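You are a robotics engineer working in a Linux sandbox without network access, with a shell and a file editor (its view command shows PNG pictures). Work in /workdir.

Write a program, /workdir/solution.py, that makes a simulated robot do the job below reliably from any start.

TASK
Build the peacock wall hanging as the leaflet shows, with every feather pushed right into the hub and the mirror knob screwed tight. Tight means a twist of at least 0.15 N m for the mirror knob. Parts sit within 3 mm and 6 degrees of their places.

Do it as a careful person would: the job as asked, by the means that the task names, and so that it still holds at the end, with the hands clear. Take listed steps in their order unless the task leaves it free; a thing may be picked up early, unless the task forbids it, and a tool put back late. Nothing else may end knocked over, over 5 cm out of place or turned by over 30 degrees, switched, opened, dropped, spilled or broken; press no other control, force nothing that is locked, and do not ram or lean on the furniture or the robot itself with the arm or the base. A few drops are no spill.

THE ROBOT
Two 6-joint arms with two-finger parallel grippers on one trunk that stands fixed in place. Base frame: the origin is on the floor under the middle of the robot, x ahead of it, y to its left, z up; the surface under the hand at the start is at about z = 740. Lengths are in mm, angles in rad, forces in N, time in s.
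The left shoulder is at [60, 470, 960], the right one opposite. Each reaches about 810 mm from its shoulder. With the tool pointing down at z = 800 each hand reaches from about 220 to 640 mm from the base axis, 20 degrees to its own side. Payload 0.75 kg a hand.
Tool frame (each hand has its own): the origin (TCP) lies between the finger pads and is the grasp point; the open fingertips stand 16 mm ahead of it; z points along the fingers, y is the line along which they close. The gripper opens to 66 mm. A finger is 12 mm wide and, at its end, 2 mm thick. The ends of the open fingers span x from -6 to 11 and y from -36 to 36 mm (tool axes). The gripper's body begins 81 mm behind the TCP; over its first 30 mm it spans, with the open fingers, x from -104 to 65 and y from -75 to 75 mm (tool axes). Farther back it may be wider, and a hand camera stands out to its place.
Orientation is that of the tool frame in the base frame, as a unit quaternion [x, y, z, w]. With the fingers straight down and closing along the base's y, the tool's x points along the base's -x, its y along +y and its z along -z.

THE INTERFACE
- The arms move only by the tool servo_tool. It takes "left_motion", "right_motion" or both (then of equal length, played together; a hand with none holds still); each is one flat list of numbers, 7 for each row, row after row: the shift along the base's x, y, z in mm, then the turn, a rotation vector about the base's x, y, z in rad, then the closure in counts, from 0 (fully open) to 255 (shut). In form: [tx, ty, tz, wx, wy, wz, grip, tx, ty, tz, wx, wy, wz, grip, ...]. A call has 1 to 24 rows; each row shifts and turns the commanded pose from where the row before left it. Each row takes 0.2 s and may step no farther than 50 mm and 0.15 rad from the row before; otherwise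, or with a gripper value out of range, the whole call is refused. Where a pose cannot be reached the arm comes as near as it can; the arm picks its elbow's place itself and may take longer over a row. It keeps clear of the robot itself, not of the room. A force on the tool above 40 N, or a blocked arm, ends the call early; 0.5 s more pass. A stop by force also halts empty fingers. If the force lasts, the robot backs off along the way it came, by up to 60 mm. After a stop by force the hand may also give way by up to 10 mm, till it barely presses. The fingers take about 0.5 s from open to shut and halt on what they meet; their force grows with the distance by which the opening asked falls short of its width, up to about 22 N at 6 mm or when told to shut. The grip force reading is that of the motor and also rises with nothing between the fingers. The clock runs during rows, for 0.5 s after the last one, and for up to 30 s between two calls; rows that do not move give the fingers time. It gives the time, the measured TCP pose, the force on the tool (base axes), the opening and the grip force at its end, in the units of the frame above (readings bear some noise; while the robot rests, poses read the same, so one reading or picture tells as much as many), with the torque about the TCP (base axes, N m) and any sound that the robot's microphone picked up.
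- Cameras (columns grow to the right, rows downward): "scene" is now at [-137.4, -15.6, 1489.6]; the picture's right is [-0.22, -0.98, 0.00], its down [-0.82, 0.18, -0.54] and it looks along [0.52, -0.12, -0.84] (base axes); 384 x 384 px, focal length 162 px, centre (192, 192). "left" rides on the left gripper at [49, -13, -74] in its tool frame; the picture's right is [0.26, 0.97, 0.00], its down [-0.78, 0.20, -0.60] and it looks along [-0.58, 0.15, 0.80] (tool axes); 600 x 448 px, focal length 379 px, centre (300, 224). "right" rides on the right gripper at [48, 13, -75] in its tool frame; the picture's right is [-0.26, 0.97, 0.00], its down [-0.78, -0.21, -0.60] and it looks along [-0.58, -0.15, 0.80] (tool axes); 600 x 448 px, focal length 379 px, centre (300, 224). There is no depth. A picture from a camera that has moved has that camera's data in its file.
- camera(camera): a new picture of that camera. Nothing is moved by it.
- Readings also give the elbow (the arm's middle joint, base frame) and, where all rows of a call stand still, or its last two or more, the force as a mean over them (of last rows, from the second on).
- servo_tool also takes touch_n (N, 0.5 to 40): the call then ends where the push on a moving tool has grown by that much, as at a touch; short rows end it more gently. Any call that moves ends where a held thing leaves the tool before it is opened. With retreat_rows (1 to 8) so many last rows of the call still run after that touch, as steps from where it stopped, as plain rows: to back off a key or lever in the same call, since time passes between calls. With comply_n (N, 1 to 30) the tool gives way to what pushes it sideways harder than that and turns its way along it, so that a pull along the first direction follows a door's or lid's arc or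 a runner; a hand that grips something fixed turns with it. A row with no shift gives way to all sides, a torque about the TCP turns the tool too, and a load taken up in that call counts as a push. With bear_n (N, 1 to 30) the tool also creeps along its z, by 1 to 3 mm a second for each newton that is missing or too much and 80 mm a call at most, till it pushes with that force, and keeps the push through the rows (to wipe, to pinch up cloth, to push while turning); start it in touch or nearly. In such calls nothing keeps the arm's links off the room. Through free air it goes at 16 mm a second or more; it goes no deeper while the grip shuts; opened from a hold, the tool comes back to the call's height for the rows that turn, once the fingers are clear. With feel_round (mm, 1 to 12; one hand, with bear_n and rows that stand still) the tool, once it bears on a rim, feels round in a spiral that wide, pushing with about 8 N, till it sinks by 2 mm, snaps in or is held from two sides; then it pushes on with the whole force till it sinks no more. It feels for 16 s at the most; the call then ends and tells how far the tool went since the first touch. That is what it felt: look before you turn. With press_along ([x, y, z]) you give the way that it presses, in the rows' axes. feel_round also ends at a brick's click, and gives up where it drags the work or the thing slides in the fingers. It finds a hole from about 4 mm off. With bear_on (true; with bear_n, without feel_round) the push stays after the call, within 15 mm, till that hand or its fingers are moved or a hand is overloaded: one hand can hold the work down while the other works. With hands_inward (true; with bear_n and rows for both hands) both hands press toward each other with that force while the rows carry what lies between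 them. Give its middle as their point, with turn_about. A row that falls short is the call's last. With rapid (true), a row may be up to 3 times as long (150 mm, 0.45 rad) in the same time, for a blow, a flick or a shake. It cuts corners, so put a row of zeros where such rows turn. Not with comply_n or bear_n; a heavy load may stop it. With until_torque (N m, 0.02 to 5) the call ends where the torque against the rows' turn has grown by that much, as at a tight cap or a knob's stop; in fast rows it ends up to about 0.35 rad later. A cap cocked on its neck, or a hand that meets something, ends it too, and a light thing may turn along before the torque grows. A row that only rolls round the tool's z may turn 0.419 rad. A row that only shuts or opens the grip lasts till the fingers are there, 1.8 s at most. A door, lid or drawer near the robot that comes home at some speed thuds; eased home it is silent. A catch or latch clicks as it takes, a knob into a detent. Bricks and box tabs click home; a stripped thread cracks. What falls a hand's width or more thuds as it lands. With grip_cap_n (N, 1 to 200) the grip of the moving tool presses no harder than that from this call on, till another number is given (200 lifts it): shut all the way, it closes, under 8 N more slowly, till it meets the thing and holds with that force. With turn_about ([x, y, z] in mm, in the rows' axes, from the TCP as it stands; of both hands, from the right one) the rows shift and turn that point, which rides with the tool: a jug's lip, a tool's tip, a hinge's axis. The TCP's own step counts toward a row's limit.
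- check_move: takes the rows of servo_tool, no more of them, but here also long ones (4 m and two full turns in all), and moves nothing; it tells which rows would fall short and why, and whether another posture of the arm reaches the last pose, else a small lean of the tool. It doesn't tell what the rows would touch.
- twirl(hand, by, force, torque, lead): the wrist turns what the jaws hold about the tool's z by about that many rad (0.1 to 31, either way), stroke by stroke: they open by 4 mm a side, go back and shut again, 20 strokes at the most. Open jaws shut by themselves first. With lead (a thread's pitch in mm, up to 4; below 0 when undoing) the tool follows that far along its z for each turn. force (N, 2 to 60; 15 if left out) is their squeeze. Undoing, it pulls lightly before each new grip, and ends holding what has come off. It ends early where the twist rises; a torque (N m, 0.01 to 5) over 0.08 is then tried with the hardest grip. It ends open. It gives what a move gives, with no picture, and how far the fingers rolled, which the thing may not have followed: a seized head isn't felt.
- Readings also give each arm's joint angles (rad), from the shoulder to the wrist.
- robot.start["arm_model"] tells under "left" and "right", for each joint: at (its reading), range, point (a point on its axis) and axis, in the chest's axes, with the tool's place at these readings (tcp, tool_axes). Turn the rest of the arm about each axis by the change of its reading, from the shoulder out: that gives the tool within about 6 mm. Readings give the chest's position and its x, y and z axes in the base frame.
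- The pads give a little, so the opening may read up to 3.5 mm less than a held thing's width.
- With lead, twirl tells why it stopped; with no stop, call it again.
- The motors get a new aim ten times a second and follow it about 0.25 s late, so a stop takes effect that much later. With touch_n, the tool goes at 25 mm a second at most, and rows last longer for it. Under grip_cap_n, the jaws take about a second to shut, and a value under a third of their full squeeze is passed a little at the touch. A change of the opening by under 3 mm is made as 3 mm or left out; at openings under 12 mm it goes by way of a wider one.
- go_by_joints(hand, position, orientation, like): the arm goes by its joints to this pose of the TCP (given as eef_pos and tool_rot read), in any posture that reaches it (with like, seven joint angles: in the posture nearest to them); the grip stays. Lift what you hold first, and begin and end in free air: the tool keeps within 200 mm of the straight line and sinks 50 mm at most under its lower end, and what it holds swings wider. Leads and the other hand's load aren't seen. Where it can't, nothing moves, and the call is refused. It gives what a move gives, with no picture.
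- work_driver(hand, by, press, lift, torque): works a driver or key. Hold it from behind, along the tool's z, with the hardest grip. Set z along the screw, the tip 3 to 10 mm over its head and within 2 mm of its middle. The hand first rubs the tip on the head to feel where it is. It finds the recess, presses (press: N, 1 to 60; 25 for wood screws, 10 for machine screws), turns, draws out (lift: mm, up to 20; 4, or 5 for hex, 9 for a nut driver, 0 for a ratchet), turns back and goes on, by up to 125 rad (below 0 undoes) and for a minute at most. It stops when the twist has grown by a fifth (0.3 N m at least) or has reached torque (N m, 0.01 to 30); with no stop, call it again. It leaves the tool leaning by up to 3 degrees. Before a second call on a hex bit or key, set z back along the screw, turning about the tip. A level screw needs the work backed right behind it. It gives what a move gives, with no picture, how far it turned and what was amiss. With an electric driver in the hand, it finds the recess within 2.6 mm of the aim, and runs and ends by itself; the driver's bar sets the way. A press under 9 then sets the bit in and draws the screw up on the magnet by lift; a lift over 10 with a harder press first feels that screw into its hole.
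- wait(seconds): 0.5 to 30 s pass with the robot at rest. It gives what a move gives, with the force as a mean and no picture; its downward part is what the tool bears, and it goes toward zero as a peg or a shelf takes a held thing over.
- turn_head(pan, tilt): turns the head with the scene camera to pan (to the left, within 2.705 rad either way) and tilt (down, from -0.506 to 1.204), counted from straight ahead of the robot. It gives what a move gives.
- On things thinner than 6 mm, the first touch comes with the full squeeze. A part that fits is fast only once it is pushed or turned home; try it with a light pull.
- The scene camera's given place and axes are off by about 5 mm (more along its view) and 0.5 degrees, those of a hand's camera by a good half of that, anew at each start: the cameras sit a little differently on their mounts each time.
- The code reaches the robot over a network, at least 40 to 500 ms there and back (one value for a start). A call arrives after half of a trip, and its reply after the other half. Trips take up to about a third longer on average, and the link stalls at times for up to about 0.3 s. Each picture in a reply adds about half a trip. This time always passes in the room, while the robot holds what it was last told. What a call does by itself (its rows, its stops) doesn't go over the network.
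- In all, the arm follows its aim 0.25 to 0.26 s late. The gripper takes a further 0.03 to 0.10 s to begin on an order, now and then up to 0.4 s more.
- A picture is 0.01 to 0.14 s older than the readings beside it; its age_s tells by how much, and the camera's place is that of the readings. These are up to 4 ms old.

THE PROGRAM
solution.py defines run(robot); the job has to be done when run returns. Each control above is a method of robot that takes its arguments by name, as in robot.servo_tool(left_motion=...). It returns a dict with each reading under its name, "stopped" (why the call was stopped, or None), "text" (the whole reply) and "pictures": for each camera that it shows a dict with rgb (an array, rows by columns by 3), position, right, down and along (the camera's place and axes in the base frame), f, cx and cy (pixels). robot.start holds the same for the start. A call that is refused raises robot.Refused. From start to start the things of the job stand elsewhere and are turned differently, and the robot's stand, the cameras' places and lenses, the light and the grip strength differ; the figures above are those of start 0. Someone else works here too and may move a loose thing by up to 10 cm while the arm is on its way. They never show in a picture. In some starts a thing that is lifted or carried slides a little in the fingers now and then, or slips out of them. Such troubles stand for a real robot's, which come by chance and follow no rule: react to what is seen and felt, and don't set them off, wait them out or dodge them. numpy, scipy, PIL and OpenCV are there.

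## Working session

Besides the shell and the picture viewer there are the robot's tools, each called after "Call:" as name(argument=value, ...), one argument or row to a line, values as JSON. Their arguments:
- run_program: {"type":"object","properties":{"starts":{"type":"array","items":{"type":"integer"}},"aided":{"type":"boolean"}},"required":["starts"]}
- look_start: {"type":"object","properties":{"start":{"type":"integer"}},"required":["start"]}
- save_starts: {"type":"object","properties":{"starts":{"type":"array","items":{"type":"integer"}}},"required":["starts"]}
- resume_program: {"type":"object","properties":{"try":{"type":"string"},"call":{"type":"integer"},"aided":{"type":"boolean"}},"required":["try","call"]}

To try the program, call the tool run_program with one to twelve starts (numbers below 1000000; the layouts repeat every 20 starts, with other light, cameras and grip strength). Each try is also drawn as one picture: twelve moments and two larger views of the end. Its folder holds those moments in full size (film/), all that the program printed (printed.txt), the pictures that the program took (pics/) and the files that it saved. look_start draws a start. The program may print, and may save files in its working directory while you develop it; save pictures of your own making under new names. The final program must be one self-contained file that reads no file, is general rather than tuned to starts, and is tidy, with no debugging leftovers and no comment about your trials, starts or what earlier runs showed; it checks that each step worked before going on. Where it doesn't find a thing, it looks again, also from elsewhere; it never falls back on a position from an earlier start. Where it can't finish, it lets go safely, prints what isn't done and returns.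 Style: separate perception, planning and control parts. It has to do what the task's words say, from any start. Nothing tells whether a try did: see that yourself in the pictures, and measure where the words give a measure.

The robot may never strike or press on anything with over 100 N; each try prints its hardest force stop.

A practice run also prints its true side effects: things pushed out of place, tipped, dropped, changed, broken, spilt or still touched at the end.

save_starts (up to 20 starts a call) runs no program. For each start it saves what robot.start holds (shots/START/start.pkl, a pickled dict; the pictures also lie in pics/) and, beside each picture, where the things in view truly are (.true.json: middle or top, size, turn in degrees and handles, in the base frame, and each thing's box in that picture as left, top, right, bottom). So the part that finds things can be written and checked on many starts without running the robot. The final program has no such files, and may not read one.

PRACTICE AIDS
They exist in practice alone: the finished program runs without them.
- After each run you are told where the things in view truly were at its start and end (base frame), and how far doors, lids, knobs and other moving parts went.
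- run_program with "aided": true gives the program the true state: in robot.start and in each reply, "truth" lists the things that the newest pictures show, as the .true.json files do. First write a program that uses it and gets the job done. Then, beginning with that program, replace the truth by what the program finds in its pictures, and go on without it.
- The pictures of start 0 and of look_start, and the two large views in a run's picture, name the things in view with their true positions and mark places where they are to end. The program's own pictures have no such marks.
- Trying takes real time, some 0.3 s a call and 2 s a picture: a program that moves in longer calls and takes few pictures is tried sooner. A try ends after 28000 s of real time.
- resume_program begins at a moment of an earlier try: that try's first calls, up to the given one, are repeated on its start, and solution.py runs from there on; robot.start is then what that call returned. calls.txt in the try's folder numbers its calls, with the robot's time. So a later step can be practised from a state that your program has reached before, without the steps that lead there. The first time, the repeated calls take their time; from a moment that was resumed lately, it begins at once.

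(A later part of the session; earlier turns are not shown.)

View /workdir/v/m.png

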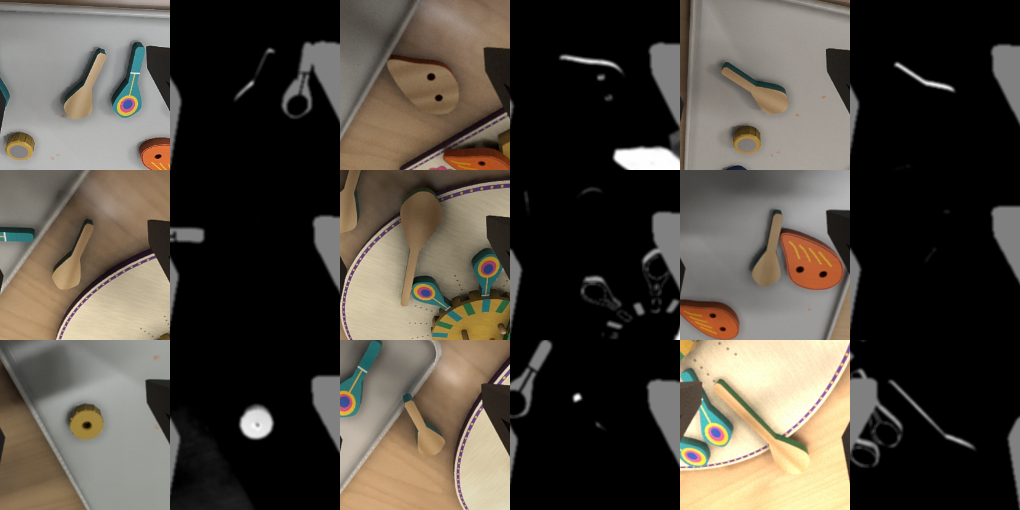

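```bash
cd /workdir && wc -l src/* && cat src/10_geometry.py src/20_models.py
```

```text
   175 src/10_geometry.py
   402 src/20_models.py
   610 src/30_perception.py
   402 src/40_planning.py
   458 src/50_control.py
   275 src/60_job.py
  2322 total
"""Builds the peacock wall hanging: nine feathers, two wings, the body and the mirror knob.

Parts of this file: geometry, models of the things, perception, planning, control, the job.
Lengths are in mm, angles in rad, forces in N. A pose is a 4 x 4 matrix.
"""
from collections import Counter
from copy import copy
from functools import cache, cached_property
from itertools import product

import cv2
import numpy as np
from scipy import fft
from scipy.optimize import linear_sum_assignment
from scipy.spatial.transform import Rotation

# ======================================================================================
# Geometry
# ======================================================================================

UP = np.array([0.0, 0.0, 1.0])
DEG = np.pi / 180


def rot(vector):
    return cv2.Rodrigues(np.asarray(vector, float))[0]


def rot_x(angle):
    c, s = np.cos(angle), np.sin(angle)
    return np.array([[1, 0, 0], [0, c, -s], [0, s, c]])


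def rot_y(angle):
    c, s = np.cos(angle), np.sin(angle)
    return np.array([[c, 0, s], [0, 1, 0], [-s, 0, c]])


def rot_z(angle):
    c, s = np.cos(angle), np.sin(angle)
    return np.array([[c, -s, 0], [s, c, 0], [0, 0, 1]])


def rotvec(matrix):
    return Rotation.from_matrix(matrix[:3, :3]).as_rotvec()


def pose(position=(0, 0, 0), rotation=np.eye(3)):
    result = np.eye(4)
    result[:3, :3] = rotation
    result[:3, 3] = position
    return result


def flat(x, y, z=0.0, yaw=0.0):
    return pose((x, y, z), rot_z(yaw))


def downward(position, yaw):
    """A tool that points down, its camera looking toward yaw."""
    return pose(position, rot_z(yaw) * (-1, 1, -1))


def inverse(frame):
    return pose(-frame[:3, 3] @ frame[:3, :3], frame[:3, :3].T)


def apply(frame, points):
    return np.asarray(points, float) @ frame[:3, :3].T + frame[:3, 3]


def shifted(frame, by):
    return pose(frame[:3, 3] + by, frame[:3, :3])


def raised(frame, by):
    return shifted(frame, UP * by)


def step_between(a, b):
    """The shift and the turn, in the outer frame's axes, that take pose a to pose b."""
    return np.r_[b[:3, 3] - a[:3, 3], rotvec(b[:3, :3] @ a[:3, :3].T)]


def stepped(frame, step):
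    return pose(frame[:3, 3] + step[:3], rot(step[3:]) @ frame[:3, :3])


def yaw_of(frame):
    return np.arctan2(frame[1, 0] - frame[0, 1], frame[0, 0] + frame[1, 1])


def wrap(angle):
    return (angle + np.pi) % (2 * np.pi) - np.pi


def heading(angle):
    return np.array([np.cos(angle), np.sin(angle), 0.0])


def norm(vector):
    return float(np.linalg.norm(vector))


def nearest_rotation(matrix):
    u, _, vt = np.linalg.svd(matrix)
    return u @ vt


def derivative(function, at):
    value = function(at)
    return np.stack([(function(at + 1e-5 * unit) - value) / 1e-5 for unit in np.eye(len(at))], 1)


def joints_of(seven):
    """The six real joints out of the seven that the readings list."""
    return np.asarray(seven, float)[[0, 1, 3, 4, 5, 6]]


class Linkage:
    """Kinematics of one arm: waist, shoulder, elbow and a spherical wrist."""

    def __init__(self, start, side):
        model = start["arm_model"][side]
        points, at = joints_of(model["point"]), joints_of(model["at"])
        self.sense = np.sign(model["axis"][0][2])
        self.limits = joints_of(model["range"])
        self.shoulder = np.asarray(start["chest position"]) + points[1]
        self.upper = (points[2] - points[1]) @ rot_z(self.sense * at[0]) @ rot_y(at[1]) * [1, 0, 1]
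        self.forearm = norm(points[4] - points[2])
        self.hand = norm(model["tcp"] - points[4])

    def polar(self, point):
        """The bearing and the level distance of a point from the shoulder."""
        x, y = (point - self.shoulder)[:2]
        return np.arctan2(y, x), np.hypot(x, y)

    def allows(self, q, margin=0.0):
        return np.all(q > self.limits[:, 0] + margin) and np.all(q < self.limits[:, 1] - margin)

    def chain(self, q):
        """The tool's pose, and the places and axes of the joints."""
        waist = rot_z(self.sense * q[0])
        elbow = self.shoulder + waist @ rot_y(q[1]) @ self.upper
        forearm = waist @ rot_y(q[1] + q[2])
        wrist = elbow + forearm[:, 2] * self.forearm
        rolled = forearm @ rot_z(self.sense * q[3])
        tool = rolled @ rot_y(q[4]) @ rot_z(self.sense * q[5])
        places = np.array([self.shoulder, self.shoulder, elbow, wrist, wrist, wrist])
        axes = np.array([UP * self.sense, waist[:, 1], waist[:, 1], forearm[:, 2] * self.sense,
                         rolled[:, 1], tool[:, 2] * self.sense])
        return pose(wrist + tool[:, 2] * self.hand, tool), places, axes

    def forward(self, q):
        return self.chain(q)[0]

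    def jacobian(self, q):
        tool, places, axes = self.chain(q)
        return np.vstack([np.cross(axes, tool[:3, 3] - places).T, axes.T])

    def solve(self, tool):
        """The elbow-up joint angles for a tool pose, or None if it is too far."""
        x, y, z = tool[:3, 3] - tool[:3, 2] * self.hand - self.shoulder
        a, b, crank = norm(self.upper), self.forearm, np.arctan2(self.upper[0], self.upper[2])
        cosine = (x * x + y * y + z * z - a * a - b * b) / (2 * a * b)
        if abs(cosine) > 1:
            return None
        bend, bearing = np.arccos(cosine), np.arctan2(y, x)
        lift = np.arctan2(np.hypot(x, y), z) - np.arctan2(b * np.sin(bend), a + b * cosine)
        m = (rot_z(bearing) @ rot_y(lift + bend)).T @ tool[:3, :3]
        return np.array([self.sense * bearing, lift - crank, bend + crank,
                         self.sense * np.arctan2(m[1, 2], m[0, 2]), np.arccos(np.clip(m[2, 2], -1, 1)),
                         self.sense * np.arctan2(m[2, 1], -m[2, 0])])


# ======================================================================================
# Models of the things
# ======================================================================================

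COLOURS = dict(
    cream=(225, 212, 178), gold=(192, 152, 60), green=(52, 122, 68), teal=(46, 130, 131),
    purple=(110, 65, 130), pink=(208, 80, 115), yellow=(230, 184, 44), dot=(120, 100, 65),
    dark=(45, 20, 12), grey=(170, 170, 170), orange=(218, 102, 44), blue=(52, 72, 156),
    white=(230, 230, 225), black=(45, 45, 45), mirror=(125, 118, 112), wood=(185, 145, 105),
    straw=(181, 161, 105))

TABLE_Z = 740.0
STAND_FRONT = 178.0
STAND_TOP = 825.0
TRAY_HALF = np.array([155.0, 125.0])
TRAY_FLOOR = 5.0
TRAY_HEIGHT = 12.0
LEAFLET_HALF_WIDTH = 210.0
LEAFLET_HEIGHT = 300.0
LEAFLET_LEAN = 0.3
BOARD_THICKNESS = 10.0
PART_THICKNESS = 10.0
HUB_RADIUS = 51.7
HUB_HEIGHT = 14.6
SLOT_END = 32.0
KNOB_RADIUS = 13.5
KNOB_HEIGHT = 14.0
STUD = np.array([0.0, -12.0])
STUD_TOP = 43.0
DOWEL = np.array([0.0, 22.0])
DOWEL_TOP = 33.0
WING_PEGS = np.array([[22.0, -6.0], [26.0, -26.0]])
PEG_TOP = 23.6
BARE_SPOTS = [(x * side, y) for x, y in ((45, 124), (114, 66), (130, -42)) for side in (1, -1)]

LONG_FEATHER = dict(
    half=[(0, 2.9), (3.1, 3.5), (61.2, 3.5), (70.3, 8.1), (82.2, 13.1), (87.1, 14.6), (91.3, 15.2),
          (95.1, 14.2), (100, 10.8), (104.5, 5.8), (106, 2.2)],
    colour="green", quill=75,
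    eye=[("yellow", 90.1, 12.9, 10.8), ("orange", 89.7, 9.2, 7.7), ("blue", 88.6, 6.0, 4.9)])
SHORT_FEATHER = dict(
    half=[(0, 2.6), (2.8, 3.4), (29, 3.4), (37.6, 7.4), (45.1, 10.5), (49.2, 11.7), (52.7, 12),
          (55.7, 11), (59.1, 8.3), (62.6, 4.3), (64, 1.4)],
    colour="teal", quill=39,
    eye=[("yellow", 51.1, 10.5, 8.7), ("pink", 50.7, 7.5, 6.3), ("blue", 49.6, 4.7, 3.8)])
FEATHER_MARK = 20.55
WING_OUTLINE = [
    (5.5, -5.4), (5.6, -12.7), (7, -19.1), (10, -25.9), (13.8, -30.8), (18.4, -33.8), (24.4, -35.9),
    (33.3, -38.1), (39.1, -39.8), (48.1, -43.5), (53.4, -45), (56.4, -44.6), (57.5, -41.9),
    (56.5, -35.8), (54.2, -27.5), (49.7, -15.7), (45.2, -6.7), (39.5, 1.5), (33.7, 6.6), (28, 9.4),
    (21.2, 11), (15.5, 10.4), (10.8, 7.2), (7, 1.9)]
WING_STROKES = [
    [(30.3, -1.1), (36.9, -7.7), (43.1, -13.9)], [(32.5, -10.2), (40.4, -16.6), (45.7, -21.9)],
    [(34.4, -19.2), (43.3, -24.8), (48, -29.8)], [(36.5, -28.3), (46.3, -33.2), (50.8, -38)]]
BODY_OUTLINE = [
    (-0.2, -42), (4.3, -40.7), (10.1, -36.1), (15.6, -29.3), (18.4, -22.6), (20.1, -14.1), (19.5, -5.3),
    (17, 3.3), (13.7, 10.8), (9.4, 18.2), (9.2, 28.1), (7.9, 35.6), (4.8, 46.9), (5.3, 49.9),
    (9.3, 54.5), (21.5, 56.8), (22.2, 58.8), (10.6, 63), (7.6, 68.2), (2, 71), (-4.2, 70.3),
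    (-9.3, 66.1), (-11, 60.6), (-10, 55.5), (-10.9, 45.3), (-9.2, 38), (-6.8, 28.8), (-6.8, 21.5),
    (-12.5, 12.8), (-16.5, 4.4), (-19.4, -5), (-20, -13.6), (-18.6, -21.8), (-15.1, -29.9),
    (-10, -36.3), (-4.7, -40.5)]
BODY_DOTS = [(2.3, -37.7), (6.3, -34.9), (9.7, -31.4), (12.5, -27.4), (14.5, -22.9), (15.8, -18.2),
             (16.4, -13.4), (16.3, -8.5), (15.4, -3.6), (14, 1), (12.2, 5.6), (10.1, 10)]


def ellipse(centre, a, b=None, start=0, end=360, count=24):
    angles = np.linspace(start, end, count, endpoint=end - start < 360) * DEG
    return np.c_[a * np.cos(angles), (b or a) * np.sin(angles)] + centre


def rectangle(a, b):
    return np.array([(a, -b), (a, b), (-a, b), (-a, -b)], float)


def slot_angle(slot):
    return (10 + 20 * slot) * DEG


class Prism:
    """An upright solid, kept as a map of the distance from its outline."""
    CELL = 0.5
    BORDER = 24

    def __init__(self, outline, bottom, top):
        self.outline, self.bottom, self.top = np.asarray(outline, float), bottom, top
        self.corner = self.outline.min(0) - self.BORDER
        size = np.ceil((np.ptp(self.outline, axis=0) + 2 * self.BORDER) / self.CELL).astype(int)
        inside = np.zeros(size[::-1], np.uint8)
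        corners = np.round(((self.outline - self.corner) / self.CELL - 0.5) * 16).astype(np.int32)
        cv2.fillPoly(inside, [corners], 1, shift=4)
        self.map = self.CELL * (cv2.distanceTransform(1 - inside, cv2.DIST_L2, 5)
                                - cv2.distanceTransform(inside, cv2.DIST_L2, 5))

    def distance(self, points):
        """How far points lie outside of the outline, seen from above; below 0 inside."""
        cells = np.clip((points[..., :2] - self.corner) / self.CELL, 0, np.array(self.map.shape[::-1]) - 1)
        cells = cells.astype(int)
        return self.map[cells[..., 1], cells[..., 0]]


class Shape:
    """What a thing looks like: samples of its edges, coloured patches and solids."""
    EDGE = np.dtype([("point", float, 3), ("tangent", float, 3), ("contrast", float, 3),
                     ("width", float), ("wall", float)])

    def __init__(self, name, colour=None, back="wood", ground="grey"):
        self.name, self.colour, self.back, self.ground = name, colour, back, ground
        self.edges = np.zeros(0, self.EDGE)
        self.patches = []
        self.solids = []
        self.outline, self.middle, self.round = None, np.zeros(3), False
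        self.look_alikes = []

    def add_edges(self, points, tangents, left, right, width=0.0, wall=0.0):
        """Steps from the colour left to right, or with a width, lines of right on left."""
        edges = np.zeros(len(points), self.EDGE)
        edges["point"], edges["width"], edges["wall"] = points, width, wall
        edges["tangent"] = tangents / np.linalg.norm(tangents, axis=-1, keepdims=True)
        edges["contrast"] = np.log(np.add(COLOURS[right], 12.0) / np.add(COLOURS[left], 12.0))
        self.edges = np.r_[self.edges, edges]

    def add_path(self, corners, z, left, right, closed=False, step=2.5, **style):
        corners = np.c_[corners, np.full(len(corners), z)]
        for a, b in list(zip(corners, np.roll(corners, -1, 0)))[:None if closed else -1]:
            count = max(1, round(norm(b - a) / step))
            self.add_edges(a + np.outer((np.arange(count) + 0.5) / count, b - a), b - a, left, right, **style)

    def add_oval(self, centre, a, b, z, inner, outer, count=16, **style):
        ring = ellipse((0, 0), a, b, count=count)
        tangents = np.c_[-ring[:, 1] * a / b, ring[:, 0] * b / a, np.zeros(count)]
        self.add_edges(np.c_[ring + centre, np.full(count, z)], tangents, inner, outer, **style)
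        self.add_patch(ellipse(centre, a, b), z, inner)

    def add_dots(self, centres, z, ground, colour, width):
        for tangent in np.eye(3)[:2]:
            self.add_edges(np.c_[centres, np.full(len(centres), z)], tangent, ground, colour, width=width)

    def add_patch(self, outline, z, colour):
        self.patches.append((colour, np.c_[outline, np.full(len(outline), z)]))

    def add_solid(self, outline, bottom, top):
        if not self.solids:
            self.outline = np.array(outline, float)
            self.middle = np.r_[(self.outline.min(0) + self.outline.max(0)) / 2, top]
        self.solids.append((Prism(outline, bottom, top), np.eye(4)))

    def add_slab(self, outline, ground="grey"):
        self.add_path(outline, PART_THICKNESS, self.colour, ground, closed=True, wall=PART_THICKNESS)
        self.add_patch(outline, PART_THICKNESS, self.colour)
        self.add_solid(outline, 0, PART_THICKNESS)

    @cached_property
    def rim(self):
        """Points all round the outline, at the level of the origin."""
        ends = zip(self.outline, np.roll(self.outline, -1, 0))
        points = np.vstack([np.linspace(a, b, 1 + int(norm(b - a) / 10), endpoint=False) for a, b in ends])
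        return np.c_[points, np.zeros(len(points))]

    @cached_property
    def corners(self):
        """Points all round the outline, at the bottom and at the top."""
        return np.r_[self.rim, self.rim + UP * self.middle[2]]

    @cached_property
    def skin(self):
        """Samples of a part's whole surface: their points, their outward areas and their colours' numbers."""
        prism, names, step = self.solids[0][0], list(COLOURS), 3.5
        ticks = (np.arange(-20, 21) * step + middle for middle in self.middle[:2])
        face = np.array([(x, y, prism.top) for x, y in product(*ticks)])
        face = face[prism.distance(face) < -0.3]
        paint = np.full(len(face), names.index(self.colour))
        for colour, outline in self.patches:
            paint[Prism(outline[:, :2], 0, 0).distance(face) < 0] = names.index(colour)
        samples = [(point, UP * step ** 2, colour) for point, colour in zip(face, paint)]
        samples += [(point * (1, 1, 0), -UP * step ** 2, names.index(self.back)) for point in face]
        for a, b, share in ((a, b, share) for a, b in zip(self.rim, np.roll(self.rim, -1, 0)) for share in (1, 3, 5)):
            samples.append((a + (b - a) * share / 6 + UP * prism.top * share / 6, np.cross(b - a, UP) * prism.top / 3,
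                            names.index(self.colour)))
        return [np.array(column) for column in zip(*samples)]

    def joined(self, other, at, firmly):
        """This shape with another one on it, whose edges count only if it sits there firmly."""
        result = copy(self)
        edges = other.edges[:None if firmly else 0].copy()
        edges["point"], edges["tangent"] = apply(at, edges["point"]), edges["tangent"] @ at[:3, :3].T
        result.edges = np.r_[self.edges, edges]
        result.patches = self.patches + [(colour, apply(at, outline)) for colour, outline in other.patches]
        result.solids = self.solids + [(prism, at @ frame) for prism, frame in other.solids]
        return result


def feather_shape(name, half, colour, quill, eye):
    """Its origin lies under the stem's tip, and x runs to the head."""
    shape, z, half = Shape(name, colour), PART_THICKNESS, np.array(half, float)
    shape.add_slab(np.r_[half * [1, -1], half[::-1]])
    shape.add_path([(FEATHER_MARK, -3), (FEATHER_MARK, 3)], z, colour, "white", step=2, width=1.2)
    shape.add_path([(23, 0), (quill, 0)], z, colour, "yellow", width=1.0)
    for inner, x, a, b in eye:
        shape.add_oval((x, 0), a, b, z, inner, colour, count=20)
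        colour = inner
    return shape


def wing_shape(name, side):
    """Its frame is that of the board when it sits in its place."""
    shape, z, mirror = Shape(name, "orange"), PART_THICKNESS, np.array([side, 1])
    shape.add_slab((WING_OUTLINE * mirror)[::side], "straw")
    for stroke in WING_STROKES:
        shape.add_path(stroke * mirror, z, "orange", "yellow", width=1.3)
        shape.add_patch(np.r_[np.add(stroke, 0.4), np.add(stroke, -0.4)[::-1]] * mirror, z, "yellow")
    for peg in WING_PEGS:
        shape.add_oval(peg * mirror, 3.2, 3.2, z, "dark", "orange", count=12)
    return shape


def body_shape():
    """Its frame is that of the board when it sits in its place."""
    shape, z = Shape("body", "blue"), PART_THICKNESS
    shape.add_slab(BODY_OUTLINE)
    for pin in (STUD, DOWEL):
        shape.add_oval(pin, 3.1, 3.1, z, "dark", "blue", count=12)
    shape.add_oval((2.1, 62.1), 3.5, 3.5, z, "white", "blue", count=10)
    shape.add_path([(-7.5, 38.2), (6.9, 40.1)], z, "blue", "yellow", width=2.0)
    shape.add_path([(11.5, 54.6), (11.5, 63.1)], z, "blue", "yellow")
    shape.add_patch([(11.5, 55), (22, 57), (22, 59), (11.5, 62.6)], z, "yellow")
    shape.add_dots(np.r_[BODY_DOTS, np.multiply(BODY_DOTS, [-1, 1])], z, "blue", "teal", 1.8)
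    return shape


def knob_shape():
    shape = Shape("knob", "gold", "gold")
    shape.round = True
    shape.add_solid(ellipse((0, 0), KNOB_RADIUS), 0, KNOB_HEIGHT)
    shape.add_oval((0, 0), 13.2, 13.2, KNOB_HEIGHT, "gold", "grey", count=36, wall=KNOB_HEIGHT)
    shape.add_oval((0, 0), 8.85, 8.85, KNOB_HEIGHT, "mirror", "gold", count=48)
    return shape


def board_shape():
    """Its origin is the hub's centre on the board's face, and y runs up the middle of the fan."""
    shape = Shape("board", ground="wood")
    shape.look_alikes = [flat(0, 0, 0, slot_angle(slot) - slot_angle(0)) for slot in (-2, -1, 1, 2)]
    edge = np.r_[ellipse((0, 0), 148, end=180, count=61), [(-148, -50), (-140, -58), (140, -58), (148, -50)]]
    shape.add_solid(edge, -BOARD_THICKNESS, 0)
    shape.add_patch(edge, 0, "cream")
    border = np.r_[[(144.15, -48)], ellipse((0, 0), 144.2, end=180, count=91), [(-144.15, -48)]]
    for line in (border, [(-135, -54.33), (135, -54.33)]):
        shape.add_path(line, 0, "cream", "purple", step=5, width=2.5)
    for side in (1, -1):
        shape.add_patch(ellipse((111.8 * side, -25.9), 16), 0, "pink")
        shape.add_oval((111.8 * side, -25.9), 4.85, 4.85, 0, "yellow", "cream", count=10)
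    hub = np.r_[ellipse((0, 0), HUB_RADIUS, end=180, count=46), [(-35.8, -39.8), (35.8, -39.8)]]
    shape.add_solid(hub, 0, HUB_HEIGHT)
    shape.add_patch(hub, HUB_HEIGHT, "gold")
    shape.add_path(hub[:46], HUB_HEIGHT, "gold", "cream", step=3.5, wall=np.nan)
    shape.add_path(np.roll(hub, -45, 0)[:4], HUB_HEIGHT, "gold", "cream", step=3.5, wall=np.nan)
    for slot in range(9):
        axes, colour = rot_z(slot_angle(slot))[:2, :2].T, "teal" if slot % 2 else "green"
        for line in ([(37.5, -3.43), (50, -3.43)], [(50, 3.43), (37.5, 3.43)], [(36.05, 2.4), (36.05, -2.4)]):
            shape.add_path(line @ axes, HUB_HEIGHT, colour, "gold", step=2)
        shape.add_patch([(36, -3.4), (51.5, -3.4), (51.5, 3.4), (36, 3.4)] @ axes, HUB_HEIGHT, colour)
        shape.add_dots([(57, 0), (63, 0), (69, 0), (75, 0)] @ axes, 0, "cream", "dot", 1.5)
    pins = [(STUD, STUD_TOP), (DOWEL, DOWEL_TOP)]
    for centre, top in pins + [(peg * [side, 1], PEG_TOP) for peg in WING_PEGS for side in (1, -1)]:
        shape.add_solid(ellipse(centre, 3), HUB_HEIGHT, top)
    return shape


def tray_shape():
    shape, outer, inner = Shape("tray"), rectangle(*TRAY_HALF), rectangle(*TRAY_HALF - 5)
    shape.add_solid(outer, 0, TRAY_FLOOR)
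    shape.add_solid(np.r_[outer, outer[:1], inner[:1], inner[::-1]], TRAY_FLOOR, TRAY_HEIGHT)
    shape.add_path(outer, TRAY_HEIGHT, "grey", "wood", closed=True, step=5, wall=TRAY_HEIGHT)
    return shape


def leaflet_shape():
    """A flight of steps round the leaning sheet. Its origin is the middle of its foot, and x runs back."""
    shape = Shape("leaflet")
    for level in np.arange(0, LEAFLET_HEIGHT, 50):
        shape.add_solid(rectangle(100, LEAFLET_HALF_WIDTH) + (100 + level * LEAFLET_LEAN, 0), level, level + 50)
    return shape


def stand_shape():
    shape = Shape("stand")
    shape.add_solid(rectangle(150, 700) + (STAND_FRONT - 150, 0), 0, STAND_TOP)
    return shape


def fingertip_shape(opening):
    """The outlines of both fingers' ends as a hand camera sees them, in the tool frame."""
    shape = Shape("fingers")
    lines = [((12.25, 10.1, -4), (8.1, 2.1, 15.75), np.linspace(0, 0.9, 10)),
             ((8.1, 0, 15.75), (-1.55, -0.15, 15.5), np.linspace(0.15, 0.85, 8)),
             ((-1.55, -0.15, 15.5), (-8.5, 1.76, -4), np.linspace(0.1, 1.2, 10))]
    for side in (1, -1):
        for a, b, shares in lines:
            a, b = (np.add(end, (0, opening / 2 + 0.08, 0)) * (1, side, 1) for end in (a, b))
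            shape.add_edges(a + np.outer(shares, b - a), (b - a) * side, "black", "grey")
    return shape


def finger_corners(opening, side, length=80.0):
    """The corners of one finger's hull up to so far behind its tip, in the tool frame."""
    tip = np.array([(8.1, 0, 15.75), (8.1, 2.1, 15.75), (-1.6, 2.1, 15.5), (-1.6, 0, 15.5)])
    taper = np.array([(0.21, 0, -1), (0.21, 0.41, -1), (-0.36, 0.41, -1), (-0.36, 0.09, -1)])
    return (np.r_[tip, tip + taper * length] + (0, opening / 2, 0)) * (1, side, 1)


@cache
def hand_points(opening):
    """Points all over the fingers, the gripper's body and its camera, in the tool frame."""
    points = [(x, y, z) for x in np.linspace(-104, 75, 6) for y in np.linspace(-75, 75, 5) for z in (-81, -150)]
    points += [(60, y, -70) for y in (-30, 0, 30)]
    for side in (1, -1):
        for length in (0, 3, 6, 9, 14, 20, 30, 45, 62, 80):
            corners = finger_corners(opening, side, length)[4:]
            points += [*corners, *(corners + np.roll(corners, 1, 0)) / 2]
    return np.array(points)


@cache
def closing_points(opening, width):
    """Points all over the way that the fingers' ends take as they shut on something of a width."""
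    points = np.vstack([hand_points(gap) for gap in range(opening, width - 1, -3)])
    return points[points[:, 2] > 0]


FINGERTIP = np.array([3.3, 0.0, 15.7])
SHAPES = {shape.name: shape for shape in (
    board_shape(), tray_shape(), leaflet_shape(), stand_shape(),
    feather_shape("short feather", **SHORT_FEATHER), feather_shape("long feather", **LONG_FEATHER),
    wing_shape("right wing", 1), wing_shape("left wing", -1), body_shape(), knob_shape())}


class Seat:
    """Where a part belongs, in the board's frame. A part without pins slides in along its -x.

    gates are the distances from home at which the part meets the slot's mouth or a pin's top.
    """

    def __init__(self, name, place, pins=(), pin_tops=()):
        self.shape, self.place, self.pins, self.slides = SHAPES[name], place, pins, not pins
        self.entry = np.array([1.0, 0, 0]) if self.slides else UP
        self.gates = [HUB_RADIUS - SLOT_END] if self.slides else [top - place[2, 3] for top in pin_tops]

    def before(self, distance, height=0.0, dip=0.0):
        """The place that lies this far back on the way in, lifted and with the tip dipped."""
        return self.place @ pose(self.entry * distance + UP * height, rot_y(-dip))

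    def miss(self, place):
        """How far a part is from home: back along the way in, beside it, and turned."""
        change = inverse(self.place) @ place
        point = np.zeros(3) if self.slides else self.shape.middle
        shift = apply(change, point) - point
        back = shift @ self.entry
        return back, norm(shift - back * self.entry), 0.0 if self.shape.round else norm(rotvec(change))

    def error(self, place):
        """How far a part is from its place in mm, a turn of 2 degrees counting as 1 mm."""
        back, _, turn = self.miss(place)
        middle = apply(place, self.shape.middle) - apply(self.place, self.shape.middle)
        way = self.place[:3, :3] @ self.entry
        return max(np.hypot(max(back + 0.5 * self.slides, 0), norm(middle - (middle @ way) * way)), turn / DEG / 2)

    def aside(self, place, gate):
        """The level miss, in the board's axes, of the stem's tip or of the holes."""
        point = np.r_[self.pins[gate], 0] if self.pins else np.zeros(3)
        shift = (apply(place, point) - apply(self.place, point)) * (1, 1, 0)
        way = self.place[:3, :3] @ self.entry
        return shift - (shift @ way) * way

    def has_taken(self, place, gate=0):
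        """Whether a part is past a gate."""
        back, beside, turn = self.miss(place)
        return -4 < back < self.gates[gate] - (1 if self.shape.round else 2) and beside < 4 and turn < 0.25


def feather_seats(name, slots):
    return [Seat(name, flat(0, 0, 0, slot_angle(slot)) @ flat(SLOT_END, 0)) for slot in slots]


LEAFLET_STEPS = {
    "the short feathers": feather_seats("short feather", (1, 3, 5, 7)),
    "the long feathers": feather_seats("long feather", (0, 2, 4, 6, 8)),
    "the wings": [Seat(name, flat(0, 0, HUB_HEIGHT), [WING_PEGS.mean(0) * (side, 1)], [PEG_TOP])
                  for name, side in (("right wing", 1), ("left wing", -1))],
    "the body": [Seat("body", flat(0, 0, HUB_HEIGHT + PART_THICKNESS), [STUD, DOWEL], [STUD_TOP, DOWEL_TOP])],
    "the mirror knob": [Seat("knob", flat(*STUD, HUB_HEIGHT + 2 * PART_THICKNESS), [(0, 0)], [STUD_TOP])]}
SEATS = [seat for seats in LEAFLET_STEPS.values() for seat in seats]
KNOB_SEAT = SEATS[-1]


@cache
def board_with(seats):
    shape = SHAPES["board"]
    for seat in seats:
        shape = shape.joined(seat.shape, seat.place, firmly=not seat.slides)
    return shape
```

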